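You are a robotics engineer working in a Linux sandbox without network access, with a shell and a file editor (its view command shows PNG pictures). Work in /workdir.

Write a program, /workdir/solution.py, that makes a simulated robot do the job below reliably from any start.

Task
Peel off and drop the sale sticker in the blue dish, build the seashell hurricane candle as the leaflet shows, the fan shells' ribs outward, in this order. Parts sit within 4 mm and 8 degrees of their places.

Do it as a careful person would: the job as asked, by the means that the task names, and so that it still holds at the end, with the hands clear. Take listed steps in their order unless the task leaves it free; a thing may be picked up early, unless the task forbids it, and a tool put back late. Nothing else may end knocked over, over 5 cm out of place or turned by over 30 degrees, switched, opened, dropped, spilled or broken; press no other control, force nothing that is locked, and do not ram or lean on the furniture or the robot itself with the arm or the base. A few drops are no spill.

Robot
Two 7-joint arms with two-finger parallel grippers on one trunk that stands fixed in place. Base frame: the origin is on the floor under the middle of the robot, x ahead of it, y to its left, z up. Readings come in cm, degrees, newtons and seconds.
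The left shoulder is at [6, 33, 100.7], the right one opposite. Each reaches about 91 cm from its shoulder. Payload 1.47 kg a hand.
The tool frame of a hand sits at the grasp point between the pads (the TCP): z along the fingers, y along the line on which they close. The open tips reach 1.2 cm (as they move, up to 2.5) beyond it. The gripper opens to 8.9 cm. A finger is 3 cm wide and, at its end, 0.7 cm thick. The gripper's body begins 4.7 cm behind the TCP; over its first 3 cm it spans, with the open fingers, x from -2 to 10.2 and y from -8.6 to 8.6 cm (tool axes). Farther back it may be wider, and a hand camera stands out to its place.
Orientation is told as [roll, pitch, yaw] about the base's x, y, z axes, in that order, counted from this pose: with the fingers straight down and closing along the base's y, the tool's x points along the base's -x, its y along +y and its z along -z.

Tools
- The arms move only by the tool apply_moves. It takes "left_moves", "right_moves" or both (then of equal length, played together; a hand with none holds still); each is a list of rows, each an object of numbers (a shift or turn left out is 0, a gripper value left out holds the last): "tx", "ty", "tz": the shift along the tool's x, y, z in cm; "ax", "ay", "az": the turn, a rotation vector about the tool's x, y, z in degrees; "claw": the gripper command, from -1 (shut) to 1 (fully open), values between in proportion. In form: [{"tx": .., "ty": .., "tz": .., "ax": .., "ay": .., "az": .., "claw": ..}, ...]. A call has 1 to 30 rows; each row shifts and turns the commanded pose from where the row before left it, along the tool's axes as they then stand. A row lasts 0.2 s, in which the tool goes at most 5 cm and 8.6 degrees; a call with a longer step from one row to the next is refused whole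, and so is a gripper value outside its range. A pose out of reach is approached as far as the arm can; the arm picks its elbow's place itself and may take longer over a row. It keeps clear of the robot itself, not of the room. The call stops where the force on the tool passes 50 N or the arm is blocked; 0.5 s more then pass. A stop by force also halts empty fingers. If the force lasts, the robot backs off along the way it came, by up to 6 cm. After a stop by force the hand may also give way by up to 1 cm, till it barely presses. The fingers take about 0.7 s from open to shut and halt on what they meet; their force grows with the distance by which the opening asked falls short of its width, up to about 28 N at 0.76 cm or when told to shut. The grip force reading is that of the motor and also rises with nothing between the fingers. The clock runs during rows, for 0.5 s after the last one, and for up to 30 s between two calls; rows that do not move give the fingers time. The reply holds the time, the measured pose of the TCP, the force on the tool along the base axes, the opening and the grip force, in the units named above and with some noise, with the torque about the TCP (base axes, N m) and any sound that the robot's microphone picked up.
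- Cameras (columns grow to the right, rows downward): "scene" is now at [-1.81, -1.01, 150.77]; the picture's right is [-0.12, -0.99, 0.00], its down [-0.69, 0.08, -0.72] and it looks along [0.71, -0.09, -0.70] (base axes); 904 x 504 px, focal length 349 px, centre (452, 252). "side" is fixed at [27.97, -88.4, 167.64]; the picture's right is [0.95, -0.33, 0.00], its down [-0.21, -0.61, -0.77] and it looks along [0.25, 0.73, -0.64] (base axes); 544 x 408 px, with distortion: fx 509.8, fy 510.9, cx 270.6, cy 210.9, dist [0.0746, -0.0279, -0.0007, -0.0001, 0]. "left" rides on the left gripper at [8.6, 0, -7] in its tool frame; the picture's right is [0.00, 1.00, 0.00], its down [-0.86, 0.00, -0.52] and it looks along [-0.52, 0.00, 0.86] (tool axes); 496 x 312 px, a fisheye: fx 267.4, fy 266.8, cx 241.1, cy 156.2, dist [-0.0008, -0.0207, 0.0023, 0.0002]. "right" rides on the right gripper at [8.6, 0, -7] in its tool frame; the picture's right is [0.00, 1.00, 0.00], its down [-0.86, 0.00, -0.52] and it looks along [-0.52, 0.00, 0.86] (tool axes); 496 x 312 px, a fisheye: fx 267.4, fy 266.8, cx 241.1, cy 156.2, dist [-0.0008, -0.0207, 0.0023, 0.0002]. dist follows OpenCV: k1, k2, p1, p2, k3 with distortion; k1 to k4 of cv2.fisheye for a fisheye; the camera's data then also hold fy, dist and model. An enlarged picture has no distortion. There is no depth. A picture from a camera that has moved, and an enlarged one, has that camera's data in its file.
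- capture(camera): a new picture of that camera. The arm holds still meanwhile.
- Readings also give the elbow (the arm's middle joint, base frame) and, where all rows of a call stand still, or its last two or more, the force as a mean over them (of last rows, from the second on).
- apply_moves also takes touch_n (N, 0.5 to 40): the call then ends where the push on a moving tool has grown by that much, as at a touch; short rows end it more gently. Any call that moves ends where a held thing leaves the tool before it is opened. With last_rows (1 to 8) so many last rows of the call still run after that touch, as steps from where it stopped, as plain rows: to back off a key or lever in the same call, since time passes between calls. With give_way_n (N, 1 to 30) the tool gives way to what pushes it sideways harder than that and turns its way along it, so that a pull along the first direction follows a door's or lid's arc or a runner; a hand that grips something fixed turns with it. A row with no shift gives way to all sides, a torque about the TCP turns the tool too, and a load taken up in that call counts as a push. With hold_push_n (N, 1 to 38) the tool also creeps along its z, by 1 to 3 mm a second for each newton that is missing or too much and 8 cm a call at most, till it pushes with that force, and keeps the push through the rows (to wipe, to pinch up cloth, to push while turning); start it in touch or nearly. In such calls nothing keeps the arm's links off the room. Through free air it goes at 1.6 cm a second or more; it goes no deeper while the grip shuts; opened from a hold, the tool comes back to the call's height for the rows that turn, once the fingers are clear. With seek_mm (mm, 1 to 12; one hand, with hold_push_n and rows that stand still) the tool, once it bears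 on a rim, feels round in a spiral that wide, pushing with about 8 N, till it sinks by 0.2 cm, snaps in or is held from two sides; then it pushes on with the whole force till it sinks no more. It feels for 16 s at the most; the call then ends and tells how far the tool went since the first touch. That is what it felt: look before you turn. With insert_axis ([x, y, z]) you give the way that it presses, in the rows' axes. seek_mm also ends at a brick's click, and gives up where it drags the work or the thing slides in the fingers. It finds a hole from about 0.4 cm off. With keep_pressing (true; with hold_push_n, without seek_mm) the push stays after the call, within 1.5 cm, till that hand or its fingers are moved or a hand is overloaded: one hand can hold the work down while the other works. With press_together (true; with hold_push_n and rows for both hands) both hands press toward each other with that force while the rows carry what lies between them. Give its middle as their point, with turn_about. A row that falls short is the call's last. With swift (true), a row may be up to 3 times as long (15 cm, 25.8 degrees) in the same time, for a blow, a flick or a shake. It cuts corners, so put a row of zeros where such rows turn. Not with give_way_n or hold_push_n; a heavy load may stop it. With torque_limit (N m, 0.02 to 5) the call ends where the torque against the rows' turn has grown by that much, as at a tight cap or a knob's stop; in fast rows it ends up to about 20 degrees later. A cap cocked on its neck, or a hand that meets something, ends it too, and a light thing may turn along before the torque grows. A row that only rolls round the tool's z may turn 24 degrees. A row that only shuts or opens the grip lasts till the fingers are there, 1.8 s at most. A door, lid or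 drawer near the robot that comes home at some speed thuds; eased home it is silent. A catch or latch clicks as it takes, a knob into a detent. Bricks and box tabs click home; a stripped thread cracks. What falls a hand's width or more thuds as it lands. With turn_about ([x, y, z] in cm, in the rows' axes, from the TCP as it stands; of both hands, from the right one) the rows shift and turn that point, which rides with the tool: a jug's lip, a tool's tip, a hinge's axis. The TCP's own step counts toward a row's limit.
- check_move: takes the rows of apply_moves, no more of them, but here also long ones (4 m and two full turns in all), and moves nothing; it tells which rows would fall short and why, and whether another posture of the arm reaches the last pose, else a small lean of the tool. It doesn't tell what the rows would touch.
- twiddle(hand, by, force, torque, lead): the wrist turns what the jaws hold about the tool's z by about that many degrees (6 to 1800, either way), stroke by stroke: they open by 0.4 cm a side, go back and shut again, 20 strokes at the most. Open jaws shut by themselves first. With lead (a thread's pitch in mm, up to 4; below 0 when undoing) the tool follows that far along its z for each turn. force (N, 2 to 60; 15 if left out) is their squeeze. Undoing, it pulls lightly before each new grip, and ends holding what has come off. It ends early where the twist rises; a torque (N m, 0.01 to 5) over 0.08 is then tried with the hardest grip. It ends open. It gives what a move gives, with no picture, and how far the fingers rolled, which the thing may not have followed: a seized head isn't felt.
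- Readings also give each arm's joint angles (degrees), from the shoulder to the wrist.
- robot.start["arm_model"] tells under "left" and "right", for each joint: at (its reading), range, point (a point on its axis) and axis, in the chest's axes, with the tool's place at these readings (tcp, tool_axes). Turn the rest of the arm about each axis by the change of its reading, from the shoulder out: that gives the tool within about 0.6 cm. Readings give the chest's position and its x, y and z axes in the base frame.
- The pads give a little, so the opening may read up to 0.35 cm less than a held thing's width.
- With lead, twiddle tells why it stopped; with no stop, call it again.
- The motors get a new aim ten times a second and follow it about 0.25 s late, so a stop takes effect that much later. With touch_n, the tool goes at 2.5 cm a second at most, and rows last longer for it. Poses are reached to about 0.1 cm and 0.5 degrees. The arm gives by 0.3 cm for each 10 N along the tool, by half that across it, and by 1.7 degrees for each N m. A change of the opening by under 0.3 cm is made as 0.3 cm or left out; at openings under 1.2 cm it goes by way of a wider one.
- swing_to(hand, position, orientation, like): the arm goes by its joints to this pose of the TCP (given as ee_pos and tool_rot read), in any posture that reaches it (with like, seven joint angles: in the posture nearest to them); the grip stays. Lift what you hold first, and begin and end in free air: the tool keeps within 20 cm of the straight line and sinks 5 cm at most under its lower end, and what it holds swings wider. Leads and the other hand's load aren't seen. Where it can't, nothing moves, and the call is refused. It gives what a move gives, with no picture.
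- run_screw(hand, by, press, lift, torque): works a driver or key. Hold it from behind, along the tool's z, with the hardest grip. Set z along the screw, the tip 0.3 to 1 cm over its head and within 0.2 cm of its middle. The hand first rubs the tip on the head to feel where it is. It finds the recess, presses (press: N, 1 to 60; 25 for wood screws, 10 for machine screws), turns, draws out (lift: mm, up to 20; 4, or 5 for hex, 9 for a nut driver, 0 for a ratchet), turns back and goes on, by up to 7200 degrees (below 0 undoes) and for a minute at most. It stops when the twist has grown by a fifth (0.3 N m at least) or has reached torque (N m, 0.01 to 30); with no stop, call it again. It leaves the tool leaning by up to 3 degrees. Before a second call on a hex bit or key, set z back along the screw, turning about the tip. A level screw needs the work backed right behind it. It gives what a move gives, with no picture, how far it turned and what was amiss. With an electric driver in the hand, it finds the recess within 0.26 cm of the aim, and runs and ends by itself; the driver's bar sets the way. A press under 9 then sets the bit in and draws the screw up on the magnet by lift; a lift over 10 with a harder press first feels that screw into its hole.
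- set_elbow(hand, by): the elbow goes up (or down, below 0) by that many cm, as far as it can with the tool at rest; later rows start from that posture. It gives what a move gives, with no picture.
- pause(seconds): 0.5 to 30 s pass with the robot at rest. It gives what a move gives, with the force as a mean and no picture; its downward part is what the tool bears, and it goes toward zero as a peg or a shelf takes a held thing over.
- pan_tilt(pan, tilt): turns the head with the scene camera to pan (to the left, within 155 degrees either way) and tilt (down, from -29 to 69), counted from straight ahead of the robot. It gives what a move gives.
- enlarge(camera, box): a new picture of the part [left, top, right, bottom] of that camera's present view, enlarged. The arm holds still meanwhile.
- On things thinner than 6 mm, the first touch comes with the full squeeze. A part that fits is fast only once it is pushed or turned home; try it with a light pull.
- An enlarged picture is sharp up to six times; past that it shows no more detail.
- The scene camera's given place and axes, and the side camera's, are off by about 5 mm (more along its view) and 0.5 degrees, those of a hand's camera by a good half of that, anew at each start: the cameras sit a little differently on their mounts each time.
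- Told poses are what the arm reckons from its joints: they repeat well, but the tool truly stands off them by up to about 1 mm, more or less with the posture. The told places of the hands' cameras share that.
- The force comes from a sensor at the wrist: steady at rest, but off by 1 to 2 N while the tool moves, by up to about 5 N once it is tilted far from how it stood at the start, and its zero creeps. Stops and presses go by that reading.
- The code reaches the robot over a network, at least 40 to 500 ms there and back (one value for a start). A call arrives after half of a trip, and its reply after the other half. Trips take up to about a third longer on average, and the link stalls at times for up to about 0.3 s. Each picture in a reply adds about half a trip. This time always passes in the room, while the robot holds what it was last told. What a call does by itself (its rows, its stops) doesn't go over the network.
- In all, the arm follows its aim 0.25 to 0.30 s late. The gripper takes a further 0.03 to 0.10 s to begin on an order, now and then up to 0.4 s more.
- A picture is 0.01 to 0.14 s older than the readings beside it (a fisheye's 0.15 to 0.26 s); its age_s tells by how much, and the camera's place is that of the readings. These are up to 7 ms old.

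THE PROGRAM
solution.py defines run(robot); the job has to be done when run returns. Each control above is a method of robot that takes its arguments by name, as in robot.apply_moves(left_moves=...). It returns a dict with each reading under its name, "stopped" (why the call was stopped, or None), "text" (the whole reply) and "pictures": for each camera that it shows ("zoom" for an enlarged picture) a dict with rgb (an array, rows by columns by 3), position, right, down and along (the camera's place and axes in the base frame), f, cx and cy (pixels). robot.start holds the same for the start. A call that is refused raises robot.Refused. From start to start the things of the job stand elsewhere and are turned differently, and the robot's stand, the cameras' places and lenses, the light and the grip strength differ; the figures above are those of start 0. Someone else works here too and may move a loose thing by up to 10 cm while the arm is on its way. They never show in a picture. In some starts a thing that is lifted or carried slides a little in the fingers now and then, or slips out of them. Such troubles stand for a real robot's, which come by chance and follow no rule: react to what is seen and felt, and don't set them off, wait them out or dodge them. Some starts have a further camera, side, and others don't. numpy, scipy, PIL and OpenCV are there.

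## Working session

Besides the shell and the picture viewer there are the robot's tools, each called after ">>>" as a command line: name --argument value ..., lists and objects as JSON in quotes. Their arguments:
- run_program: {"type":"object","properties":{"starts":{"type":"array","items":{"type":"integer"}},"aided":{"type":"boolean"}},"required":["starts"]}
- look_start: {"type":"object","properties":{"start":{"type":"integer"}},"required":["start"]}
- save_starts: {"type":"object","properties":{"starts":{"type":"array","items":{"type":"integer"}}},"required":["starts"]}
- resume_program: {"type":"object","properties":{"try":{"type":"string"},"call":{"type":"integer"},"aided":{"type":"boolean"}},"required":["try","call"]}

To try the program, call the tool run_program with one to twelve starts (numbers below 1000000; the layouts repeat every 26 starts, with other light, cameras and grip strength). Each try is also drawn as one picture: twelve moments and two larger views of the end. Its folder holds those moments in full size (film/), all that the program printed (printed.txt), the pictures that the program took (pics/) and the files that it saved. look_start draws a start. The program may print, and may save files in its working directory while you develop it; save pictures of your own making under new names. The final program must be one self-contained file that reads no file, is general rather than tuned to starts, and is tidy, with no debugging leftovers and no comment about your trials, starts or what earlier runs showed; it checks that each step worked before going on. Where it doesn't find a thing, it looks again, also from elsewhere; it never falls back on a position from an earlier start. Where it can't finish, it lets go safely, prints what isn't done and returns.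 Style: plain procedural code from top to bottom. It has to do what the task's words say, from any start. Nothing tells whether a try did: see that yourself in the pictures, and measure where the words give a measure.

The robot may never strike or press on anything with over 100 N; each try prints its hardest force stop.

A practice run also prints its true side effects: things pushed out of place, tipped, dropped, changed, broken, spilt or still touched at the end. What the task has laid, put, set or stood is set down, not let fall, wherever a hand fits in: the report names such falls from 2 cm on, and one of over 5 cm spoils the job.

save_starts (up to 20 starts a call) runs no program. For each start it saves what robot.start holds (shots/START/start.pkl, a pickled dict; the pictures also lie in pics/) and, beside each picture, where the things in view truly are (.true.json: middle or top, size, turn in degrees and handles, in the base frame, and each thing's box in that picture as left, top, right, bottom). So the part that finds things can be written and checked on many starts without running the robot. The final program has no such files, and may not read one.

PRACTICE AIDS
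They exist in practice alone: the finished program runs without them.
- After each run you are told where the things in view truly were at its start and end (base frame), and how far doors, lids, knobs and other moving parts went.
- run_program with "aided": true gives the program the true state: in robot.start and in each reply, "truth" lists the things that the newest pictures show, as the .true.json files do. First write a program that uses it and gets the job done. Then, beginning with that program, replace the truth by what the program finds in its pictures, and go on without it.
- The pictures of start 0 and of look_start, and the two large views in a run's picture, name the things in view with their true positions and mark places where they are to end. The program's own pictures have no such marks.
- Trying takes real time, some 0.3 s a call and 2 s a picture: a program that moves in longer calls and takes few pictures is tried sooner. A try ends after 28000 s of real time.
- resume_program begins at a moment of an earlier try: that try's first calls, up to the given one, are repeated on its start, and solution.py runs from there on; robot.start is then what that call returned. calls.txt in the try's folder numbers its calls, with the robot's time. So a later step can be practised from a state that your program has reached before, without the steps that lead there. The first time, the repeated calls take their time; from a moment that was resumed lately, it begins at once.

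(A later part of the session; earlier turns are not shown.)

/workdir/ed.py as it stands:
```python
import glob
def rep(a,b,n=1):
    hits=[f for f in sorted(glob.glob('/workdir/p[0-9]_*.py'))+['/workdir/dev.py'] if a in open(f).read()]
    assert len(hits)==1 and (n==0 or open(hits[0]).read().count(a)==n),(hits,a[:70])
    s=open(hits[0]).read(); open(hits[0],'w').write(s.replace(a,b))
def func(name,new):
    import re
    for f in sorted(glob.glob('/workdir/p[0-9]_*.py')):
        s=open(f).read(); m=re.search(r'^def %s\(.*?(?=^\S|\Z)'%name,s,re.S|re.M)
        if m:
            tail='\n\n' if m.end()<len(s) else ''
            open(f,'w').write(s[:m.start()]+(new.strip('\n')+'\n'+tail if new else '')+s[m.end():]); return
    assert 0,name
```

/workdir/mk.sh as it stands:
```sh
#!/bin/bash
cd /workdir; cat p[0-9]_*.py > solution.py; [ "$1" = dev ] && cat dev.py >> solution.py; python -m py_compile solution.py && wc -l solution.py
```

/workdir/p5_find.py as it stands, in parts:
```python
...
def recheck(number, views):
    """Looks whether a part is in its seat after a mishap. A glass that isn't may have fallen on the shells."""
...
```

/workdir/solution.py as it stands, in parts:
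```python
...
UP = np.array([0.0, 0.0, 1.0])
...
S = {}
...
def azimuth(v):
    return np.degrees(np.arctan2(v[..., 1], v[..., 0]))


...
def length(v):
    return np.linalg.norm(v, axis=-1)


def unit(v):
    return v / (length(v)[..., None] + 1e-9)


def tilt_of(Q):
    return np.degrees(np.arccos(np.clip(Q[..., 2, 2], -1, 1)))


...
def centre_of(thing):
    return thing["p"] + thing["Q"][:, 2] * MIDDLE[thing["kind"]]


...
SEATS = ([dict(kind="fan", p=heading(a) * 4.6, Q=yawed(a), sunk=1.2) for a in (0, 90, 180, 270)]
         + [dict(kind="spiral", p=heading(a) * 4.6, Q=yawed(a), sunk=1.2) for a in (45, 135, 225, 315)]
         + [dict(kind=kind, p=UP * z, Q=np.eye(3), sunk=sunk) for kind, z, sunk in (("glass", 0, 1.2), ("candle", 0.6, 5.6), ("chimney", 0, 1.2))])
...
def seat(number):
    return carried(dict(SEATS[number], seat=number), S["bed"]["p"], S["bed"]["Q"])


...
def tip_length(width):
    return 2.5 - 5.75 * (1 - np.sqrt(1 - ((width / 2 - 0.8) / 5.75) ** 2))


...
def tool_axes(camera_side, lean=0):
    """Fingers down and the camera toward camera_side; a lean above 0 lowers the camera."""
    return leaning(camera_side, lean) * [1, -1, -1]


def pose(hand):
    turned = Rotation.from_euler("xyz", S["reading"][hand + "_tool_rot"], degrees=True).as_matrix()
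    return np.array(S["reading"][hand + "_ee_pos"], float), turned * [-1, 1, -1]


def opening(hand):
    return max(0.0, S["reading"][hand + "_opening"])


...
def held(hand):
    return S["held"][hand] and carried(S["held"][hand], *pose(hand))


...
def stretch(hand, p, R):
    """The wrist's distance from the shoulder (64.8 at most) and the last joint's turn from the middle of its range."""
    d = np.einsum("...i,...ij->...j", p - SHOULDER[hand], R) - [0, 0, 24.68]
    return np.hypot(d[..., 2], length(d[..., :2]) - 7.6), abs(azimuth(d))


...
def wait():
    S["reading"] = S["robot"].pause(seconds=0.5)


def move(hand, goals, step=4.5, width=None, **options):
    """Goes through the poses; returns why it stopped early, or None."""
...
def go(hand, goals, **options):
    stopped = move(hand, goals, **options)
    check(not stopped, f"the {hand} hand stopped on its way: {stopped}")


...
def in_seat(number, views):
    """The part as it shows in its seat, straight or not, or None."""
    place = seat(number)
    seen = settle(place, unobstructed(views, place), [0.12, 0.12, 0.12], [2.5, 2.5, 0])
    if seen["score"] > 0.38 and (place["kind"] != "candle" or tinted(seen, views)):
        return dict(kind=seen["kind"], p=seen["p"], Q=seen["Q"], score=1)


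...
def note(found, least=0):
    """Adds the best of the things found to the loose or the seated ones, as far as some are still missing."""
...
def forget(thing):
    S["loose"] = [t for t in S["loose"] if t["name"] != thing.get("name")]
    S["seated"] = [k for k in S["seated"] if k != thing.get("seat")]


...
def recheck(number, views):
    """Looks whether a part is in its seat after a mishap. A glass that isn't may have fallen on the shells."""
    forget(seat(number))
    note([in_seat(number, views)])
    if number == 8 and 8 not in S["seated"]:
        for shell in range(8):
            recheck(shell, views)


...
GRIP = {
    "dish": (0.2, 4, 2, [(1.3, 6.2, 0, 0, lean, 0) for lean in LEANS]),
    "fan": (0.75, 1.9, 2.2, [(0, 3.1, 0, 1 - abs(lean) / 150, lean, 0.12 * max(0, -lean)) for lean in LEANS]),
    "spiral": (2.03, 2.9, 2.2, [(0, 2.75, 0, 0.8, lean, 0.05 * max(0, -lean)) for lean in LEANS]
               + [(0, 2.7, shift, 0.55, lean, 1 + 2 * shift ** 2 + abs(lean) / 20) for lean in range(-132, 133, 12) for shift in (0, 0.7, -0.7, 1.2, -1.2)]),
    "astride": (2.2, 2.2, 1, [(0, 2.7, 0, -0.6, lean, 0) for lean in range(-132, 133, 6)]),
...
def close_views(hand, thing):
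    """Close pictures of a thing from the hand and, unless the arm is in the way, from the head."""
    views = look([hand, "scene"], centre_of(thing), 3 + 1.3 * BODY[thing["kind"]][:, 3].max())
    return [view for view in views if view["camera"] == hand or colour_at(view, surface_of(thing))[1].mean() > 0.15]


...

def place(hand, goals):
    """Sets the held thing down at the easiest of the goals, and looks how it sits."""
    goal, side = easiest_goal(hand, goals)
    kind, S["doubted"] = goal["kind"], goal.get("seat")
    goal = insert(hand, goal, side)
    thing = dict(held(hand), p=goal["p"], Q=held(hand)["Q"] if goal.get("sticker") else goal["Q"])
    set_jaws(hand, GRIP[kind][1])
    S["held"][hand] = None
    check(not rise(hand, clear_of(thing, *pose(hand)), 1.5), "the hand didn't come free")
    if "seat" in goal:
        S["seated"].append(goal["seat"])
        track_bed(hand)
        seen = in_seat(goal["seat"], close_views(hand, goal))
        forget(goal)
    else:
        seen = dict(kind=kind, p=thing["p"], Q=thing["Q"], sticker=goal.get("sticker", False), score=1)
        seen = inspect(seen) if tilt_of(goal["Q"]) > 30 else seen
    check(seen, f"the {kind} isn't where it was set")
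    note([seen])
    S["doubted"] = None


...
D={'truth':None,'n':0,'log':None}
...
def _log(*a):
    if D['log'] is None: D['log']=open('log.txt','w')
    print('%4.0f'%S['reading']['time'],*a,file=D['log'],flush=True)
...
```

```bash
cd /workdir && cat > x_candle.py <<'EOF'

# ---- experiment: glass and candle only
def unbuilt(): return [SEATS[k]['kind'] for k in (8,9) if k not in S['seated']]
_sv=survey
def survey():
    _sv(); S['sticker']='in the dish'
    for t in S['loose']: t.pop('sticker',None)
def _tr(tag):
    T=D['truth']; T=T['things'] if isinstance(T,dict) else T
    g=lambda k:[x for x in T if k in x['name'] and 'size' in x]
    h=D['hand']; p,R=pose(h); A=np.array([unit(R[:,0]*[1,1,0]),R[:,1],UP]).T
    if g('orange candle') and g('wax bed'):
        c,b=g('orange candle')[0],g('wax bed')[0]
        _log('  TRUE',tag,'c-bed',(np.array(c['centre'])-b['centre'])@A,'tilt',c['tilt'],'tcp-bed',(p-b['centre'])@A,'g-bed',(np.array(g('small glass')[0]['centre'])-b['centre'])@A if g('small glass') else '',S['reading'][h+'_contact_force'],'open',opening(h),'toolaz %.0f tilt %.1f'%(azimuth(R[:,0]),180-tilt_of(R)))
_sj=set_jaws
def set_jaws(h,w):
    if w and held(h) and held(h)['kind']=='candle':
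        D['hand']=h; S['robot'].capture(camera=h); _tr('before'); _sj(h,w); S['robot'].capture(camera=h); _tr('opened'); wait(); S['robot'].capture(camera=h); _tr('waited'); D['after']=1
    else: _sj(h,w)
_rs=rise
def rise(h,by,step=4.5):
    r=_rs(h,by,step)
    if D.get('after'): S['robot'].capture(camera=h); _tr('risen'); D['after']=0
    return r
EOF
./mk.sh dev; cat x_candle.py >> solution.py
```

```text
1790 solution.py
```

>>> run_program --starts '[1,2,3,5,6,7]' --aided true

```text
start 1: the program ran to its end; ended at 290 s after 161 calls; force stops 0; side effects: none; picture: runs/026_start1/film.png
truly, at the start (base frame, cm): sale sticker middle [38.8, -25.7, 97.9], turned -36.0 degrees; blue dish middle [42.4, 27.0, 93.2], turned -89.0 degrees; wax bed middle [49.3, 0.9, 93.4], turned -89.0 degrees; pink fan shell middle [56.4, 30.4, 94.4], turned -89.0 degrees; brown spiral shell middle [59.8, 29.0, 95.0], turned 175.0 degrees; pink fan shell middle [56.4, 24.8, 94.4], turned -89.0 degrees; brown spiral shell middle [61.6, 21.9, 93.8], turned -68.0 degrees; pink fan shell middle [56.5, 19.2, 94.4], turned -89.0 degrees; brown spiral shell middle [50.6, 19.2, 95.0], turned -89.0 degrees; pink fan shell middle [56.5, 13.6, 94.4], turned -89.0 degrees; brown spiral shell middle [50.7, 13.6, 95.0], turned -89.0 degrees; small glass middle [40.6, -23.2, 95.3], turned -36.0 degrees; tall orange candle middle [43.8, 15.9, 95.9], turned 164.0 degrees; glass chimney middle [53.1, -24.6, 98.2], turned -89.0 degrees; project board middle [49.3, 0.9, 92.1], turned -89.0 degrees; wax pouring pitcher middle [49.0, 47.0, 99.1], turned -130.0 degrees
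truly, at the end (base frame, cm): sale sticker middle [47.8, -1.8, 99.1], turned -28.0 degrees; blue dish middle [42.4, 27.0, 93.2], turned -89.0 degrees; wax bed middle [49.3, 0.9, 93.4], turned -89.0 degrees; pink fan shell middle [56.4, 30.4, 94.4], turned -89.0 degrees; brown spiral shell middle [59.8, 29.0, 95.0], turned 175.0 degrees; pink fan shell middle [56.4, 24.8, 94.4], turned -89.0 degrees; brown spiral shell middle [61.6, 21.9, 93.8], turned -68.0 degrees; pink fan shell middle [56.5, 19.2, 94.4], turned -89.0 degrees; brown spiral shell middle [50.6, 19.2, 95.0], turned -89.0 degrees; pink fan shell middle [56.5, 13.6, 94.4], turned -89.0 degrees; brown spiral shell middle [50.7, 13.6, 95.0], turned -89.0 degrees; small glass middle [49.2, 0.9, 96.5], turned -28.0 degrees; tall orange candle middle [49.0, 0.9, 97.8], turned 16.0 degrees; glass chimney middle [53.1, -24.6, 98.2], turned -89.0 degrees; wax pouring pitcher middle [49.0, 47.0, 99.1], turned -130.0 degrees; trivet middle [49.0, 47.0, 91.9], turned -90.0 degrees
truly, parts that move: kitchen scale tare button slides from 0 (shut) to 2 (open) mm: -0 at the start, -0 to -0 on the way, -0 at the end
The sticker is in the dish and the hurricane candle is built.

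start 2: the program ran to its end; ended at 196 s after 116 calls; force stops 0; side effects: none; picture: runs/026_start2/film.png
truly, at the start (base frame, cm): sale sticker middle [45.3, -24.8, 97.9], turned -90.0 degrees; blue dish middle [47.2, 19.9, 93.2], turned -13.0 degrees; wax bed middle [53.8, -11.0, 93.4], turned -90.0 degrees; pink fan shell middle [61.2, 18.5, 94.4], turned -90.0 degrees; brown spiral shell middle [57.9, 23.5, 93.8], turned 39.0 degrees; pink fan shell middle [61.2, 12.9, 94.4], turned -90.0 degrees; brown spiral shell middle [55.3, 12.9, 95.0], turned -90.0 degrees; pink fan shell middle [61.2, 7.3, 94.4], turned -90.0 degrees; brown spiral shell middle [48.2, 10.0, 95.0], turned 109.0 degrees; pink fan shell middle [61.2, 1.7, 94.4], turned -90.0 degrees; brown spiral shell middle [60.5, -24.9, 95.0], turned -5.0 degrees; small glass middle [48.3, -24.8, 95.3], turned -90.0 degrees; tall orange candle middle [44.4, 4.5, 95.9], turned 79.0 degrees; glass chimney middle [52.6, -38.1, 98.2], turned 51.0 degrees; project board middle [53.8, -11.0, 92.1], turned -90.0 degrees; wax pouring pitcher middle [54.0, 37.0, 99.1], turned -130.0 degrees
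truly, at the end (base frame, cm): sale sticker middle [52.9, -7.9, 95.6], turned -163.0 degrees; blue dish middle [47.2, 19.9, 93.2], turned -13.0 degrees; wax bed middle [53.8, -11.0, 93.4], turned -90.0 degrees; pink fan shell middle [61.2, 18.5, 94.4], turned -90.0 degrees; brown spiral shell middle [57.9, 23.5, 93.8], turned 39.0 degrees; pink fan shell middle [61.2, 12.9, 94.4], turned -90.0 degrees; brown spiral shell middle [55.3, 12.9, 95.0], turned -90.0 degrees; pink fan shell middle [61.2, 7.3, 94.4], turned -90.0 degrees; brown spiral shell middle [48.2, 10.0, 95.0], turned 109.0 degrees; pink fan shell middle [61.2, 1.7, 94.4], turned -90.0 degrees; brown spiral shell middle [60.5, -24.9, 95.0], turned -5.0 degrees; small glass middle [53.8, -11.1, 96.5], turned -165.0 degrees; tall orange candle middle [53.8, -11.0, 97.8], turned 126.0 degrees; glass chimney middle [52.6, -38.1, 98.2], turned 51.0 degrees; kettle switch middle [45.4, 59.2, 94.8], turned to 0.0 degrees (shut 0.0, open 14.0); wax pouring pitcher middle [54.0, 37.0, 99.1], turned -130.0 degrees
truly, parts that move: kettle switch turns from 0 (shut) to 14 (open) degrees: 0 at the start, 0 to 0 on the way, 0 at the end; kitchen scale tare button slides from 0 (shut) to 2 (open) mm: -0 at the start, -0 to -0 on the way, -0 at the end
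The sticker is in the dish and the hurricane candle is built.

start 3: the program ran to its end; ended at 189 s after 118 calls; force stops 0; side effects: none; picture: runs/026_start3/film.png
truly, at the start (base frame, cm): sale sticker middle [44.7, -24.0, 97.9], turned -164.0 degrees; blue dish middle [45.5, 20.5, 93.2], turned -63.0 degrees; wax bed middle [53.8, -6.0, 93.4], turned -90.0 degrees; pink fan shell middle [61.2, 23.5, 94.4], turned -90.0 degrees; brown spiral shell middle [58.7, 29.9, 93.8], turned -63.0 degrees; pink fan shell middle [61.2, 17.9, 94.4], turned -90.0 degrees; brown spiral shell middle [71.2, 12.2, 93.8], turned -36.0 degrees; pink fan shell middle [61.2, 12.3, 94.4], turned -90.0 degrees; brown spiral shell middle [51.9, 9.4, 95.0], turned -25.0 degrees; pink fan shell middle [61.2, 6.7, 94.4], turned -90.0 degrees; brown spiral shell middle [66.1, 12.3, 93.8], turned 83.0 degrees; small glass middle [45.5, -26.9, 95.3], turned -164.0 degrees; tall orange candle middle [46.8, 8.0, 95.9], turned -90.0 degrees; glass chimney middle [60.1, -39.0, 97.9], turned 1.0 degrees; project board middle [53.8, -6.0, 92.1], turned -90.0 degrees; wax pouring pitcher middle [54.0, 42.0, 99.1], turned -130.0 degrees
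truly, at the end (base frame, cm): sale sticker middle [57.0, -6.2, 95.6], turned 88.0 degrees; blue dish middle [45.5, 20.5, 93.2], turned -63.0 degrees; wax bed middle [53.8, -6.0, 93.4], turned -90.0 degrees; pink fan shell middle [61.2, 23.5, 94.4], turned -90.0 degrees; brown spiral shell middle [58.7, 29.9, 93.8], turned -63.0 degrees; pink fan shell middle [61.2, 17.9, 94.4], turned -90.0 degrees; brown spiral shell middle [71.2, 12.2, 93.8], turned -36.0 degrees; pink fan shell middle [61.2, 12.3, 94.4], turned -90.0 degrees; brown spiral shell middle [51.9, 9.4, 95.0], turned -25.0 degrees; pink fan shell middle [61.2, 6.7, 94.4], turned -90.0 degrees; brown spiral shell middle [66.1, 12.3, 93.8], turned 83.0 degrees; small glass middle [53.7, -6.0, 96.5], turned 87.0 degrees; tall orange candle middle [53.7, -5.9, 97.8], turned -16.0 degrees; glass chimney middle [60.1, -39.0, 97.9], turned 1.0 degrees; wax pouring pitcher middle [54.0, 42.0, 99.1], turned -130.0 degrees; kettle switch middle [45.4, 64.2, 94.8], turned to 0.0 degrees (shut 0.0, open 14.0)
truly, parts that move: kettle switch turns from 0 (shut) to 14 (open) degrees: 0 at the start, 0 to 0 on the way, 0 at the end; kitchen scale tare button slides from 0 (shut) to 2 (open) mm: -0 at the start, -0 to -0 on the way, -0 at the end
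The sticker is in the dish and the hurricane candle is built.

start 5: the program ran to its end; ended at 262 s after 153 calls; force stops 0; side effects: none; picture: runs/026_start5/film.png
truly, at the start (base frame, cm): sale sticker middle [50.3, -29.2, 97.9], turned 67.0 degrees; blue dish middle [47.2, 20.2, 93.2], turned -90.0 degrees; wax bed middle [53.8, -6.0, 93.4], turned -90.0 degrees; pink fan shell middle [61.2, 23.5, 94.4], turned -90.0 degrees; brown spiral shell middle [61.9, 28.0, 93.8], turned -67.0 degrees; pink fan shell middle [61.2, 17.9, 94.4], turned -90.0 degrees; brown spiral shell middle [68.1, 13.4, 93.8], turned 175.0 degrees; pink fan shell middle [61.2, 12.3, 94.4], turned -90.0 degrees; brown spiral shell middle [57.3, -19.8, 95.0], turned 127.0 degrees; pink fan shell middle [61.2, 6.7, 94.4], turned -90.0 degrees; brown spiral shell middle [50.9, 8.5, 95.0], turned -178.0 degrees; small glass middle [47.5, -28.0, 95.3], turned 67.0 degrees; tall orange candle middle [44.2, 8.9, 95.9], turned -45.0 degrees; glass chimney middle [60.3, -41.2, 97.8], turned -4.0 degrees; project board middle [53.8, -6.0, 92.1], turned -90.0 degrees; scallop shell middle [71.8, 3.8, 92.0], turned -86.0 degrees
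truly, at the end (base frame, cm): sale sticker middle [56.8, -6.4, 95.7], turned 83.0 degrees; blue dish middle [47.2, 20.2, 93.2], turned -90.0 degrees; wax bed middle [53.7, -6.0, 93.4], turned -90.0 degrees; pink fan shell middle [61.2, 23.5, 94.4], turned -90.0 degrees; brown spiral shell middle [61.9, 28.0, 93.8], turned -67.0 degrees; pink fan shell middle [61.2, 17.9, 94.4], turned -90.0 degrees; brown spiral shell middle [68.1, 13.4, 93.8], turned 175.0 degrees; pink fan shell middle [61.2, 12.3, 94.4], turned -90.0 degrees; brown spiral shell middle [57.3, -19.8, 95.0], turned 127.0 degrees; pink fan shell middle [61.2, 6.7, 94.4], turned -90.0 degrees; brown spiral shell middle [50.9, 8.5, 95.0], turned -178.0 degrees; small glass middle [53.7, -6.1, 96.5], turned 83.0 degrees; tall orange candle middle [53.7, -6.2, 97.8], turned 167.0 degrees; glass chimney middle [60.3, -41.2, 97.8], turned -4.0 degrees; wax pouring pitcher middle [54.0, 42.0, 99.1], turned -130.0 degrees; kettle switch middle [45.4, 64.2, 94.8], turned to 0.0 degrees (shut 0.0, open 14.0)
truly, parts that move: kettle switch turns from 0 (shut) to 14 (open) degrees: 0 at the start, 0 to 0 on the way, 0 at the end; kitchen scale tare button slides from 0 (shut) to 2 (open) mm: -0 at the start, -0 to -0 on the way, -0 at the end
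Trouble: the candle isn't where it was
The sticker is in the dish and the hurricane candle is built.

start 6: the program ran to its end; ended at 163 s after 113 calls; force stops 0; side effects: none; picture: runs/026_start6/film.png
truly, at the start (base frame, cm): sale sticker middle [50.3, -14.8, 97.9], turned -102.0 degrees; blue dish middle [45.9, 28.7, 93.2], turned 31.0 degrees; wax bed middle [53.8, -1.0, 93.4], turned -90.0 degrees; pink fan shell middle [61.2, 28.5, 94.4], turned -90.0 degrees; brown spiral shell middle [55.3, 28.5, 95.0], turned -90.0 degrees; pink fan shell middle [61.2, 22.9, 94.4], turned -90.0 degrees; brown spiral shell middle [69.1, 21.5, 93.8], turned 52.0 degrees; pink fan shell middle [61.2, 17.3, 94.4], turned -90.0 degrees; brown spiral shell middle [70.2, 16.3, 93.8], turned 21.0 degrees; pink fan shell middle [61.2, 11.7, 94.4], turned -90.0 degrees; brown spiral shell middle [45.0, 19.2, 95.0], turned 85.0 degrees; small glass middle [53.3, -15.4, 95.3], turned -102.0 degrees; tall orange candle middle [46.8, 13.0, 95.9], turned -90.0 degrees; glass chimney middle [61.1, -34.6, 97.8], turned 174.0 degrees; project board middle [53.8, -1.0, 92.1], turned -90.0 degrees; whelk shell middle [71.0, -2.8, 92.3], turned 64.0 degrees
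truly, at the end (base frame, cm): sale sticker middle [53.7, 2.1, 95.8], turned -168.0 degrees; blue dish middle [45.9, 28.7, 93.2], turned 31.0 degrees; wax bed middle [53.6, -1.0, 93.4], turned -90.0 degrees; pink fan shell middle [61.2, 28.5, 94.4], turned -90.0 degrees; brown spiral shell middle [55.3, 28.5, 95.0], turned -90.0 degrees; pink fan shell middle [61.2, 22.9, 94.4], turned -90.0 degrees; brown spiral shell middle [69.1, 21.5, 93.8], turned 52.0 degrees; pink fan shell middle [61.2, 17.3, 94.4], turned -90.0 degrees; brown spiral shell middle [70.2, 16.3, 93.8], turned 21.0 degrees; pink fan shell middle [61.2, 11.7, 94.4], turned -90.0 degrees; brown spiral shell middle [45.0, 19.2, 95.0], turned 85.0 degrees; small glass middle [53.5, -1.1, 96.5], turned -162.0 degrees; tall orange candle middle [53.8, -1.1, 97.8], turned -166.0 degrees; glass chimney middle [61.1, -34.6, 97.8], turned 174.0 degrees; wax pouring pitcher middle [54.0, 47.0, 99.1], turned -130.0 degrees; trivet middle [54.0, 47.0, 91.9], turned -90.0 degrees
truly, parts that move: kitchen scale tare button slides from 0 (shut) to 2 (open) mm: -0 at the start, -0 to -0 on the way, -0 at the end
The sticker is in the dish and the hurricane candle is built.

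start 7: the program ran to its end; ended at 313 s after 155 calls; force stops 0; side effects: none; picture: runs/026_start7/film.png
truly, at the start (base frame, cm): sale sticker middle [54.0, -29.6, 97.9], turned 92.0 degrees; blue dish middle [52.8, 19.9, 93.2], turned 176.0 degrees; wax bed middle [53.9, -13.7, 93.4], turned 28.0 degrees; pink fan shell middle [66.2, 18.5, 94.4], turned -90.0 degrees; brown spiral shell middle [60.3, 18.5, 95.0], turned -90.0 degrees; pink fan shell middle [66.2, 12.9, 94.4], turned -90.0 degrees; brown spiral shell middle [55.7, 10.1, 95.0], turned 115.0 degrees; pink fan shell middle [66.2, 7.3, 94.4], turned -90.0 degrees; brown spiral shell middle [69.7, 11.3, 95.0], turned -122.0 degrees; pink fan shell middle [66.2, 1.7, 94.4], turned -90.0 degrees; brown spiral shell middle [69.5, 6.3, 95.0], turned 86.0 degrees; small glass middle [51.0, -29.7, 95.3], turned 92.0 degrees; tall orange candle middle [49.4, 8.7, 95.9], turned -111.0 degrees; glass chimney middle [58.7, -43.2, 98.2], turned 94.0 degrees; wax pouring pitcher middle [59.0, 37.0, 99.1], turned -130.0 degrees; trivet middle [59.0, 37.0, 91.9], turned -90.0 degrees
truly, at the end (base frame, cm): sale sticker middle [56.6, -12.3, 95.7], turned 116.0 degrees; blue dish middle [52.8, 19.9, 93.2], turned 176.0 degrees; wax bed middle [53.9, -13.7, 93.4], turned 28.0 degrees; pink fan shell middle [66.2, 18.5, 94.4], turned -90.0 degrees; brown spiral shell middle [60.3, 18.5, 95.0], turned -90.0 degrees; pink fan shell middle [66.2, 12.9, 94.4], turned -90.0 degrees; brown spiral shell middle [55.7, 10.1, 95.0], turned 115.0 degrees; pink fan shell middle [66.2, 7.3, 94.4], turned -90.0 degrees; brown spiral shell middle [69.7, 11.3, 95.0], turned -122.0 degrees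; pink fan shell middle [66.2, 1.7, 94.4], turned -90.0 degrees; brown spiral shell middle [69.5, 6.3, 95.0], turned 86.0 degrees; small glass middle [53.9, -13.7, 96.5], turned 117.0 degrees; tall orange candle middle [54.0, -13.9, 97.8], turned -160.0 degrees; glass chimney middle [58.7, -43.2, 98.2], turned 94.0 degrees; kettle switch middle [50.4, 59.2, 94.8], turned to 0.0 degrees (shut 0.0, open 14.0); wax pouring pitcher middle [59.0, 37.0, 99.1], turned -130.0 degrees
truly, parts that move: kettle switch turns from 0 (shut) to 14 (open) degrees: 0 at the start, 0 to 0 on the way, 0 at the end; kitchen scale tare button slides from 0 (shut) to 2 (open) mm: -0 at the start, -0 to -0 on the way, -0 at the end; kettle lid turns from 0 (shut) to 82 (open) degrees: -0 at the start, -0 to -0 on the way, -0 at the end
The sticker is in the dish and the hurricane candle is built.
```

```bash
cd /workdir && for s in 1 2 3 5 6 7; do echo == $s; grep "TRUE\|lower\|PICK.*candle" runs/026_start$s/log.txt | tail -6 | cut -c1-200; done
```

```text
== 1
 237 PICK call 119 left candle  [43.9 15.9 96. ] tilt 0 -> 9 side 0 (0, 5.6, 0, 0.5, 0) cost 2.3
 273   lower  True high -0.24
 273   TRUE before c-bed [0.31 0.11 5.3 ] tilt 1 tcp-bed [0.29 0.08 8.97] g-bed [0.09 0.07 3.1 ] [0.0, 0.1, -0.8] open 4.39 toolaz -149 tilt 1.2
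 274   TRUE opened c-bed [0.26 0.22 4.4 ] tilt 0 tcp-bed [0.3  0.13 8.99] g-bed [0.09 0.09 3.1 ] [0.0, 0.0, 0.1] open 5.87 toolaz -149 tilt 1.1
 275   TRUE waited c-bed [0.26 0.22 4.4 ] tilt 0 tcp-bed [0.31 0.14 8.99] g-bed [0.09 0.09 3.1 ] [0.1, -0.3, -0.1] open 5.87 toolaz -149 tilt 1.1
 277   TRUE risen c-bed [0.26 0.22 4.4 ] tilt 0 tcp-bed [ 0.3   0.18 12.59] g-bed [0.09 0.09 3.1 ] [-0.1, -0.1, 0.0] open 5.87 toolaz -149 tilt 1.1
== 2
 147 PICK call 76 right candle  [44.5  4.5 96. ] tilt 0 -> 9 side 0 (0, 5.6, 0, 0.5, 0) cost 2.2
 180   lower  True high -0.20
 180   TRUE before c-bed [-0.07 -0.09  5.1 ] tilt 1 tcp-bed [0.12 0.06 9.49] g-bed [-0.07  0.06  3.1 ] [-0.2, -0.1, -0.7] open 4.41 toolaz 45 tilt 0.5
 182   TRUE opened c-bed [ 0.   -0.02  4.4 ] tilt 0 tcp-bed [0.14 0.07 9.51] g-bed [-0.07  0.06  3.1 ] [-0.1, -0.1, 0.2] open 5.85 toolaz 45 tilt 0.5
 184   TRUE waited c-bed [ 0.   -0.02  4.4 ] tilt 0 tcp-bed [0.13 0.06 9.49] g-bed [-0.07  0.06  3.1 ] [-0.1, 0.0, 0.1] open 5.85 toolaz 45 tilt 0.5
 185   TRUE risen c-bed [ 0.   -0.02  4.4 ] tilt 0 tcp-bed [ 0.14  0.04 12.54] g-bed [-0.07  0.06  3.1 ] [-0.3, 0.1, -0.3] open 5.85 toolaz 45 tilt 0.5
== 3
 141 PICK call 78 right candle  [46.8  7.8 96. ] tilt 0 -> 9 side 0 (0, 5.6, 0, 0.5, 0) cost 2.2
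 173   lower  True high -0.40
 173   TRUE before c-bed [ 0.   -0.03  5.1 ] tilt 1 tcp-bed [-0.28 -0.04  8.79] g-bed [-0.03 -0.11  3.1 ] [0.1, 0.4, -0.8] open 4.48 toolaz 75 tilt 1.1
 175   TRUE opened c-bed [ 0.07 -0.15  4.4 ] tilt 0 tcp-bed [-0.28 -0.02  8.84] g-bed [-0.03 -0.11  3.1 ] [0.3, 0.3, 0.0] open 5.84 toolaz 75 tilt 1.1
 176   TRUE waited c-bed [ 0.07 -0.15  4.4 ] tilt 0 tcp-bed [-0.29 -0.03  8.83] g-bed [-0.03 -0.11  3.1 ] [0.3, 0.4, 0.1] open 5.84 toolaz 75 tilt 1.1
 178   TRUE risen c-bed [ 0.07 -0.15  4.4 ] tilt 0 tcp-bed [-0.3  -0.06 12.69] g-bed [-0.03 -0.11  3.1 ] [0.0, 0.2, -0.2] open 5.88 toolaz 75 tilt 1.1
== 5
 197 PICK call 112 left candle  [49.3 12.1 96. ] tilt 0 -> 9 side 75 (0, 5.6, 0, 0.5, 0) cost 2.9
 246   lower  True high -0.36
 246   TRUE before c-bed [ 0.12 -0.06  5.  ] tilt 1 tcp-bed [-0.1  -0.    8.69] g-bed [0.1  0.03 3.1 ] [0.4, -0.4, -0.7] open 4.42 toolaz -75 tilt 0.3
 247   TRUE opened c-bed [0.19 0.06 4.4 ] tilt 0 tcp-bed [-0.09 -0.01  8.7 ] g-bed [0.1  0.03 3.1 ] [0.2, -0.3, 0.1] open 5.92 toolaz -75 tilt 0.4
 248   TRUE waited c-bed [0.19 0.07 4.4 ] tilt 0 tcp-bed [-0.09  0.01  8.69] g-bed [0.1  0.04 3.1 ] [0.3, -0.3, 0.1] open 5.92 toolaz -75 tilt 0.4
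 250   TRUE risen c-bed [0.19 0.07 4.4 ] tilt 0 tcp-bed [-0.06  0.01 12.55] g-bed [0.1  0.04 3.1 ] [0.2, -0.2, 0.2] open 5.92 toolaz -75 tilt 0.4
== 6
 119 PICK call 73 left candle  [46.8 13.  96. ] tilt 0 -> 9 side 0 (0, 5.6, 0, 0.5, 0) cost 2.2
 151   lower  True high -0.32
 151   TRUE before c-bed [ 0.12 -0.07  5.1 ] tilt 0 tcp-bed [ 0.08 -0.07  8.76] g-bed [0.07 0.12 3.1 ] [-0.1, -0.3, -1.0] open 4.48 toolaz -75 tilt 0.4
 152   TRUE opened c-bed [ 0.15 -0.17  4.4 ] tilt 0 tcp-bed [ 0.06 -0.09  8.78] g-bed [0.07 0.12 3.1 ] [0.1, -0.4, 0.0] open 5.88 toolaz -75 tilt 0.4
 153   TRUE waited c-bed [ 0.15 -0.17  4.4 ] tilt 0 tcp-bed [ 0.06 -0.09  8.76] g-bed [0.07 0.12 3.1 ] [0.0, -0.3, 0.0] open 5.88 toolaz -75 tilt 0.4
 154   TRUE risen c-bed [ 0.15 -0.17  4.4 ] tilt 0 tcp-bed [ 0.13 -0.01 12.58] g-bed [0.07 0.12 3.1 ] [0.0, -0.7, 0.0] open 5.85 toolaz -75 tilt 0.4
== 7
 262 PICK call 115 right candle  [49.4  8.7 96. ] tilt 0 -> 9 side 0 (0, 5.6, 0, 0.5, 0) cost 2.2
 297   lower  True high -0.36
 297   TRUE before c-bed [0.07 0.08 5.  ] tilt 1 tcp-bed [-0.01  0.06  8.71] g-bed [0.   0.01 3.1 ] [0.2, 0.3, -0.9] open 4.44 toolaz -48 tilt 0.8
 299   TRUE opened c-bed [0.22 0.08 4.4 ] tilt 0 tcp-bed [-0.01  0.06  8.73] g-bed [0.   0.01 3.1 ] [0.1, 0.2, 0.0] open 5.85 toolaz -48 tilt 0.8
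 301   TRUE waited c-bed [0.22 0.08 4.4 ] tilt 0 tcp-bed [-0.02  0.07  8.72] g-bed [0.   0.01 3.1 ] [0.1, 0.1, 0.0] open 5.85 toolaz -48 tilt 0.8
 303   TRUE risen c-bed [0.22 0.08 4.4 ] tilt 0 tcp-bed [-0.04  0.13 12.56] g-bed [0.   0.01 3.1 ] [0.2, 0.3, -0.8] open 5.85 toolaz -48 tilt 0.7
```

```bash
cd /workdir && cat > e9.py <<'EOF'
from ed import *
rep('''def place(hand, goals):''','''def centre_candle(hand, seen):
    """The candle has play in its glass. Shutting the fingers on its top, along its offset, draws it to the middle."""
    place = seat(9)
    offset, p = (centre_of(seen) - centre_of(place))[:2], place["p"] + UP * (5.9 + tip_length(4.5))
    R = min((tool_axes(azimuth(offset) + side) for side in (90, -90)), key=lambda R: stretch(hand, p, R)[1])
    if length(offset) < 0.24 or stretch(hand, p + 3 * UP, R)[0] > 64:
        return seen
    go(hand, [(p + 3 * UP, R)])
    if not move(hand, [(p, R)], step=0.5, touch_n=3):
        set_jaws(hand, 0)
        set_jaws(hand, GRIP["candle"][1])
    rise(hand, 3.5, 1.5)
    return in_seat(9, close_views(hand, place))


def place(hand, goals):''')
rep('''        seen = in_seat(goal["seat"], close_views(hand, goal))
        forget(goal)''','''        seen = in_seat(goal["seat"], close_views(hand, goal))
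        if seen and kind == "candle":
            seen = centre_candle(hand, seen)
        forget(goal)''')
rep('''    forget(seat(number))
    note([in_seat(number, views)])
''','''    seen = in_seat(number, views)
    if not (number in S["seated"] and seen and tilt_of(seen["Q"]) < 8 and length(centre_of(seen) - centre_of(seat(number))) < 0.6):
        forget(seat(number))
        note([seen])
''')
EOF
python e9.py; ./mk.sh dev; cat x_candle.py >> solution.py; sed -i 's/if length(offset) < 0.24 or/if length(offset) < 0.1 or/' solution.py; cat >> solution.py <<'EOF'
_cc=centre_candle
def centre_candle(h,seen):
    _tr('pre-centre'); r=_cc(h,seen); _tr('post-centre'); return r
EOF
```

```text
1809 solution.py
```

>>> run_program --starts '[1,5,7,14]' --aided true

```text
start 1: the program ran to its end; ended at 276 s after 159 calls; force stops 0; side effects: none; picture: runs/027_start1/film.png
truly, at the start (base frame, cm): sale sticker middle [38.8, -25.7, 97.9], turned -36.0 degrees; blue dish middle [42.4, 27.0, 93.2], turned -89.0 degrees; wax bed middle [49.3, 0.9, 93.4], turned -89.0 degrees; pink fan shell middle [56.4, 30.4, 94.4], turned -89.0 degrees; brown spiral shell middle [59.8, 29.0, 95.0], turned 175.0 degrees; pink fan shell middle [56.4, 24.8, 94.4], turned -89.0 degrees; brown spiral shell middle [61.6, 21.9, 93.8], turned -68.0 degrees; pink fan shell middle [56.5, 19.2, 94.4], turned -89.0 degrees; brown spiral shell middle [50.6, 19.2, 95.0], turned -89.0 degrees; pink fan shell middle [56.5, 13.6, 94.4], turned -89.0 degrees; brown spiral shell middle [50.7, 13.6, 95.0], turned -89.0 degrees; small glass middle [40.6, -23.2, 95.3], turned -36.0 degrees; tall orange candle middle [43.8, 15.9, 95.9], turned 164.0 degrees; glass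 chimney middle [53.1, -24.6, 98.2], turned -89.0 degrees; project board middle [49.3, 0.9, 92.1], turned -89.0 degrees; wax pouring pitcher middle [49.0, 47.0, 99.1], turned -130.0 degrees
truly, at the end (base frame, cm): sale sticker middle [47.7, -2.0, 99.1], turned -27.0 degrees; blue dish middle [42.4, 27.0, 93.2], turned -89.0 degrees; wax bed middle [49.2, 0.8, 93.4], turned -89.0 degrees; pink fan shell middle [56.4, 30.4, 94.4], turned -89.0 degrees; brown spiral shell middle [59.8, 29.0, 95.0], turned 175.0 degrees; pink fan shell middle [56.4, 24.8, 94.4], turned -89.0 degrees; brown spiral shell middle [61.6, 21.9, 93.8], turned -68.0 degrees; pink fan shell middle [56.5, 19.2, 94.4], turned -89.0 degrees; brown spiral shell middle [50.6, 19.2, 95.0], turned -89.0 degrees; pink fan shell middle [56.5, 13.6, 94.4], turned -89.0 degrees; brown spiral shell middle [50.7, 13.6, 95.0], turned -89.0 degrees; small glass middle [49.1, 0.7, 96.5], turned -27.0 degrees; tall orange candle middle [49.2, 0.5, 97.8], turned 88.0 degrees; glass chimney middle [53.1, -24.6, 98.2], turned -89.0 degrees; wax pouring pitcher middle [49.0, 47.0, 99.1], turned -130.0 degrees; trivet middle [49.0, 47.0, 91.9], turned -90.0 degrees
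truly, parts that move: kitchen scale tare button slides from 0 (shut) to 2 (open) mm: -0 at the start, -0 to -0 on the way, -0 at the end
The sticker is in the dish and the hurricane candle is built.

start 5: the program ran to its end; ended at 187 s after 120 calls; force stops 0; side effects: none; picture: runs/027_start5/film.png
truly, at the start (base frame, cm): sale sticker middle [50.3, -29.2, 97.9], turned 67.0 degrees; blue dish middle [47.2, 20.2, 93.2], turned -90.0 degrees; wax bed middle [53.8, -6.0, 93.4], turned -90.0 degrees; pink fan shell middle [61.2, 23.5, 94.4], turned -90.0 degrees; brown spiral shell middle [61.9, 28.0, 93.8], turned -67.0 degrees; pink fan shell middle [61.2, 17.9, 94.4], turned -90.0 degrees; brown spiral shell middle [68.1, 13.4, 93.8], turned 175.0 degrees; pink fan shell middle [61.2, 12.3, 94.4], turned -90.0 degrees; brown spiral shell middle [57.3, -19.8, 95.0], turned 127.0 degrees; pink fan shell middle [61.2, 6.7, 94.4], turned -90.0 degrees; brown spiral shell middle [50.9, 8.5, 95.0], turned -178.0 degrees; small glass middle [47.5, -28.0, 95.3], turned 67.0 degrees; tall orange candle middle [44.2, 8.9, 95.9], turned -45.0 degrees; glass chimney middle [60.3, -41.2, 97.8], turned -4.0 degrees; project board middle [53.8, -6.0, 92.1], turned -90.0 degrees; scallop shell middle [71.8, 3.8, 92.0], turned -86.0 degrees
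truly, at the end (base frame, cm): sale sticker middle [54.9, -2.9, 95.6], turned 161.0 degrees; blue dish middle [47.2, 20.2, 93.2], turned -90.0 degrees; wax bed middle [53.8, -6.0, 93.4], turned -90.0 degrees; pink fan shell middle [61.2, 23.5, 94.4], turned -90.0 degrees; brown spiral shell middle [61.9, 28.0, 93.8], turned -67.0 degrees; pink fan shell middle [61.2, 17.9, 94.4], turned -90.0 degrees; brown spiral shell middle [68.1, 13.4, 93.8], turned 175.0 degrees; pink fan shell middle [61.2, 12.3, 94.4], turned -90.0 degrees; brown spiral shell middle [57.3, -19.8, 95.0], turned 127.0 degrees; pink fan shell middle [61.2, 6.7, 94.4], turned -90.0 degrees; brown spiral shell middle [50.9, 8.5, 95.0], turned -178.0 degrees; small glass middle [53.8, -6.1, 96.5], turned 163.0 degrees; tall orange candle middle [53.7, -5.9, 97.8], turned 14.0 degrees; glass chimney middle [60.3, -41.2, 97.8], turned -4.0 degrees; wax pouring pitcher middle [54.0, 42.0, 99.1], turned -130.0 degrees; kettle switch middle [45.4, 64.2, 94.8], turned to 0.0 degrees (shut 0.0, open 14.0)
truly, parts that move: kettle switch turns from 0 (shut) to 14 (open) degrees: 0 at the start, 0 to 0 on the way, 0 at the end; kitchen scale tare button slides from 0 (shut) to 2 (open) mm: -0 at the start, -0 to -0 on the way, -0 at the end
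The sticker is in the dish and the hurricane candle is built.

start 7: the program ran to its end; ended at 209 s after 123 calls; force stops 0; side effects: none; picture: runs/027_start7/film.png
truly, at the start (base frame, cm): sale sticker middle [54.0, -29.6, 97.9], turned 92.0 degrees; blue dish middle [52.8, 19.9, 93.2], turned 176.0 degrees; wax bed middle [53.9, -13.7, 93.4], turned 28.0 degrees; pink fan shell middle [66.2, 18.5, 94.4], turned -90.0 degrees; brown spiral shell middle [60.3, 18.5, 95.0], turned -90.0 degrees; pink fan shell middle [66.2, 12.9, 94.4], turned -90.0 degrees; brown spiral shell middle [55.7, 10.1, 95.0], turned 115.0 degrees; pink fan shell middle [66.2, 7.3, 94.4], turned -90.0 degrees; brown spiral shell middle [69.7, 11.3, 95.0], turned -122.0 degrees; pink fan shell middle [66.2, 1.7, 94.4], turned -90.0 degrees; brown spiral shell middle [69.5, 6.3, 95.0], turned 86.0 degrees; small glass middle [51.0, -29.7, 95.3], turned 92.0 degrees; tall orange candle middle [49.4, 8.7, 95.9], turned -111.0 degrees; glass chimney middle [58.7, -43.2, 98.2], turned 94.0 degrees; wax pouring pitcher middle [59.0, 37.0, 99.1], turned -130.0 degrees; trivet middle [59.0, 37.0, 91.9], turned -90.0 degrees
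truly, at the end (base frame, cm): sale sticker middle [56.6, -12.3, 95.7], turned 117.0 degrees; blue dish middle [52.8, 19.9, 93.2], turned 176.0 degrees; wax bed middle [53.9, -13.7, 93.4], turned 28.0 degrees; pink fan shell middle [66.2, 18.5, 94.4], turned -90.0 degrees; brown spiral shell middle [60.3, 18.5, 95.0], turned -90.0 degrees; pink fan shell middle [66.2, 12.9, 94.4], turned -90.0 degrees; brown spiral shell middle [55.7, 10.1, 95.0], turned 115.0 degrees; pink fan shell middle [66.2, 7.3, 94.4], turned -90.0 degrees; brown spiral shell middle [69.7, 11.3, 95.0], turned -122.0 degrees; pink fan shell middle [66.2, 1.7, 94.4], turned -90.0 degrees; brown spiral shell middle [69.5, 6.3, 95.0], turned 86.0 degrees; small glass middle [53.9, -13.7, 96.5], turned 117.0 degrees; tall orange candle middle [53.9, -13.7, 97.8], turned 20.0 degrees; glass chimney middle [58.7, -43.2, 98.2], turned 94.0 degrees; kettle switch middle [50.4, 59.2, 94.8], turned to 0.0 degrees (shut 0.0, open 14.0); wax pouring pitcher middle [59.0, 37.0, 99.1], turned -130.0 degrees
truly, parts that move: kettle switch turns from 0 (shut) to 14 (open) degrees: 0 at the start, 0 to 0 on the way, 0 at the end; kettle lid turns from 0 (shut) to 82 (open) degrees: -0 at the start, -0 to -0 on the way, -0 at the end; kitchen scale tare button slides from 0 (shut) to 2 (open) mm: -0 at the start, -0 to -0 on the way, -0 at the end
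The sticker is in the dish and the hurricane candle is built.

start 14: the program ran to its end; ended at 158 s after 114 calls; force stops 0; side effects: none; picture: runs/027_start14/film.png
truly, at the start (base frame, cm): sale sticker middle [49.3, -13.2, 97.9], turned 173.0 degrees; blue dish middle [50.7, 25.5, 93.2], turned 164.0 degrees; wax bed middle [58.8, -1.0, 93.4], turned -90.0 degrees; pink fan shell middle [66.2, 28.5, 94.4], turned -90.0 degrees; brown spiral shell middle [60.2, 33.3, 93.8], turned 149.0 degrees; pink fan shell middle [66.2, 22.9, 94.4], turned -90.0 degrees; brown spiral shell middle [48.5, 34.3, 93.8], turned -43.0 degrees; pink fan shell middle [66.2, 17.3, 94.4], turned -90.0 degrees; brown spiral shell middle [75.2, 16.3, 93.8], turned -144.0 degrees; pink fan shell middle [66.2, 11.7, 94.4], turned -90.0 degrees; brown spiral shell middle [72.6, 20.7, 93.8], turned -79.0 degrees; small glass middle [48.9, -16.2, 95.3], turned 173.0 degrees; tall orange candle middle [51.8, 13.0, 95.9], turned -90.0 degrees; glass chimney middle [58.6, -35.6, 98.0], turned -48.0 degrees
truly, at the end (base frame, cm): sale sticker middle [59.6, 1.8, 99.1], turned 163.0 degrees; blue dish middle [50.7, 25.5, 93.2], turned 164.0 degrees; wax bed middle [58.8, -1.0, 93.4], turned -90.0 degrees; pink fan shell middle [66.2, 28.5, 94.4], turned -90.0 degrees; brown spiral shell middle [60.2, 33.3, 93.8], turned 149.0 degrees; pink fan shell middle [66.2, 22.9, 94.4], turned -90.0 degrees; brown spiral shell middle [48.5, 34.3, 93.8], turned -43.0 degrees; pink fan shell middle [66.2, 17.3, 94.4], turned -90.0 degrees; brown spiral shell middle [75.2, 16.3, 93.8], turned -144.0 degrees; pink fan shell middle [66.2, 11.7, 94.4], turned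 -90.0 degrees; brown spiral shell middle [72.6, 20.7, 93.8], turned -79.0 degrees; small glass middle [58.8, -1.0, 96.5], turned 163.0 degrees; tall orange candle middle [58.8, -1.1, 97.8], turned -165.0 degrees; glass chimney middle [58.6, -35.6, 98.0], turned -48.0 degrees; wax pouring pitcher middle [59.0, 47.0, 99.1], turned -130.0 degrees; kettle switch middle [50.4, 69.2, 94.8], turned to 0.0 degrees (shut 0.0, open 14.0)
truly, parts that move: kettle switch turns from 0 (shut) to 14 (open) degrees: 0 at the start, 0 to 0 on the way, 0 at the end; kitchen scale tare button slides from 0 (shut) to 2 (open) mm: -0 at the start, -0 to -0 on the way, -0 at the end
The sticker is in the dish and the hurricane candle is built.
```

```bash
cd /workdir && for s in 1 5 7 14; do echo == $s; grep -A9 "TRUE pre-c" runs/027_start$s/log.txt | cut -c1-200; done
```

```text
== 1
 263   TRUE pre-centre c-bed [0.29 0.1  4.4 ] tilt 0 tcp-bed [-0.01  0.1  12.62] g-bed [0.07 0.13 3.1 ] [0.0, 0.1, 0.1] open 5.87 toolaz -74 tilt 0.4
 267    STOP row 6 (left hand): the force on the tool changed by as much [([49.16, 0.69, 103.48], [-0.2, -0.3, 1.7])]
 271   in_seat 9 True True 0.70 off [ 0.07 -0.28  0.11] tilt 1 seat err[-0.06  0.23 -0.05] t0/0 #24
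 271   TRUE post-centre c-bed [-0.02  0.32  4.4 ] tilt 0 tcp-bed [-0.05  0.14 13.56] g-bed [-0.11  0.11  3.1 ] [0.1, 0.1, 0.1] open 5.87 toolaz 4 tilt 0.3
 275    ELBOW left [-11.29, 30.31, 124.8] [-11.28, 30.4, 124.8] 1.0 s None
 276 END in the dish [] troubles 0 cpu 41
== 5
 175   TRUE pre-centre c-bed [ 0.04 -0.16  4.4 ] tilt 0 tcp-bed [-0.18  0.   12.55] g-bed [-0.09  0.03  3.1 ] [0.1, -0.3, -0.3] open 5.92 toolaz 60 tilt 0.4
 177    STOP row 6 (right hand): the force on the tool changed by as muc [([53.87, -6.03, 103.49], [0.3, 0.1, -0.2])]
 182   in_seat 9 True True 0.72 off [-0.08  0.18  0.16] tilt 1 seat err[ 0.21 -0.21 -0.05] t0/0 #16
 182   TRUE post-centre c-bed [-0.06 -0.11  4.4 ] tilt 0 tcp-bed [ 0.04  0.14 13.59] g-bed [-0.03  0.11  3.1 ] [-0.1, -0.2, -0.5] open 5.92 toolaz 18 tilt 0.2
 187 END in the dish [] troubles 0 cpu 22
== 7
 190   TRUE pre-centre c-bed [ 0.35 -0.12  4.4 ] tilt 0 tcp-bed [ 0.04 -0.09 12.64] g-bed [ 0.07 -0.1   3.1 ] [0.1, -0.3, 0.5] open 5.97 toolaz 132 tilt 1.3
 198   jaws right 0 -> 4.49  F [0.3, -0.2, 0.4]
 199   jaws right 5.9 -> 5.88  F [0.4, -0.1, 0.5]
 202   in_seat 9 True True 0.83 off [-0.    0.01  0.11] tilt 0 seat err[ 0.07 -0.04 -0.05] t0/0 #16
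 202   TRUE post-centre c-bed [0.   0.02 4.4 ] tilt 0 tcp-bed [-0.07  0.18 12.36] g-bed [0.   0.02 3.1 ] [0.0, 0.3, 0.0] open 5.88 toolaz 53 tilt 0.3
 209 END in the dish [] troubles 0 cpu 22
== 14
 151   TRUE pre-centre c-bed [0.1  0.03 4.4 ] tilt 0 tcp-bed [ 0.15  0.05 12.62] g-bed [0.   0.01 3.1 ] [-0.1, 0.0, 0.0] open 5.88 toolaz -75 tilt 1.2
 151   TRUE post-centre c-bed [0.1  0.03 4.4 ] tilt 0 tcp-bed [ 0.15  0.05 12.62] g-bed [0.   0.01 3.1 ] [-0.1, 0.0, 0.0] open 5.88 toolaz -75 tilt 1.2
 158 END in the dish [] troubles 0 cpu 22
```

```bash
cd /workdir && ./mk.sh dev
du -sh runs; df -h . | tail -1
```

```text
1809 solution.py
14G	runs
/dev/vda        252G   16G   66G  20% /
```

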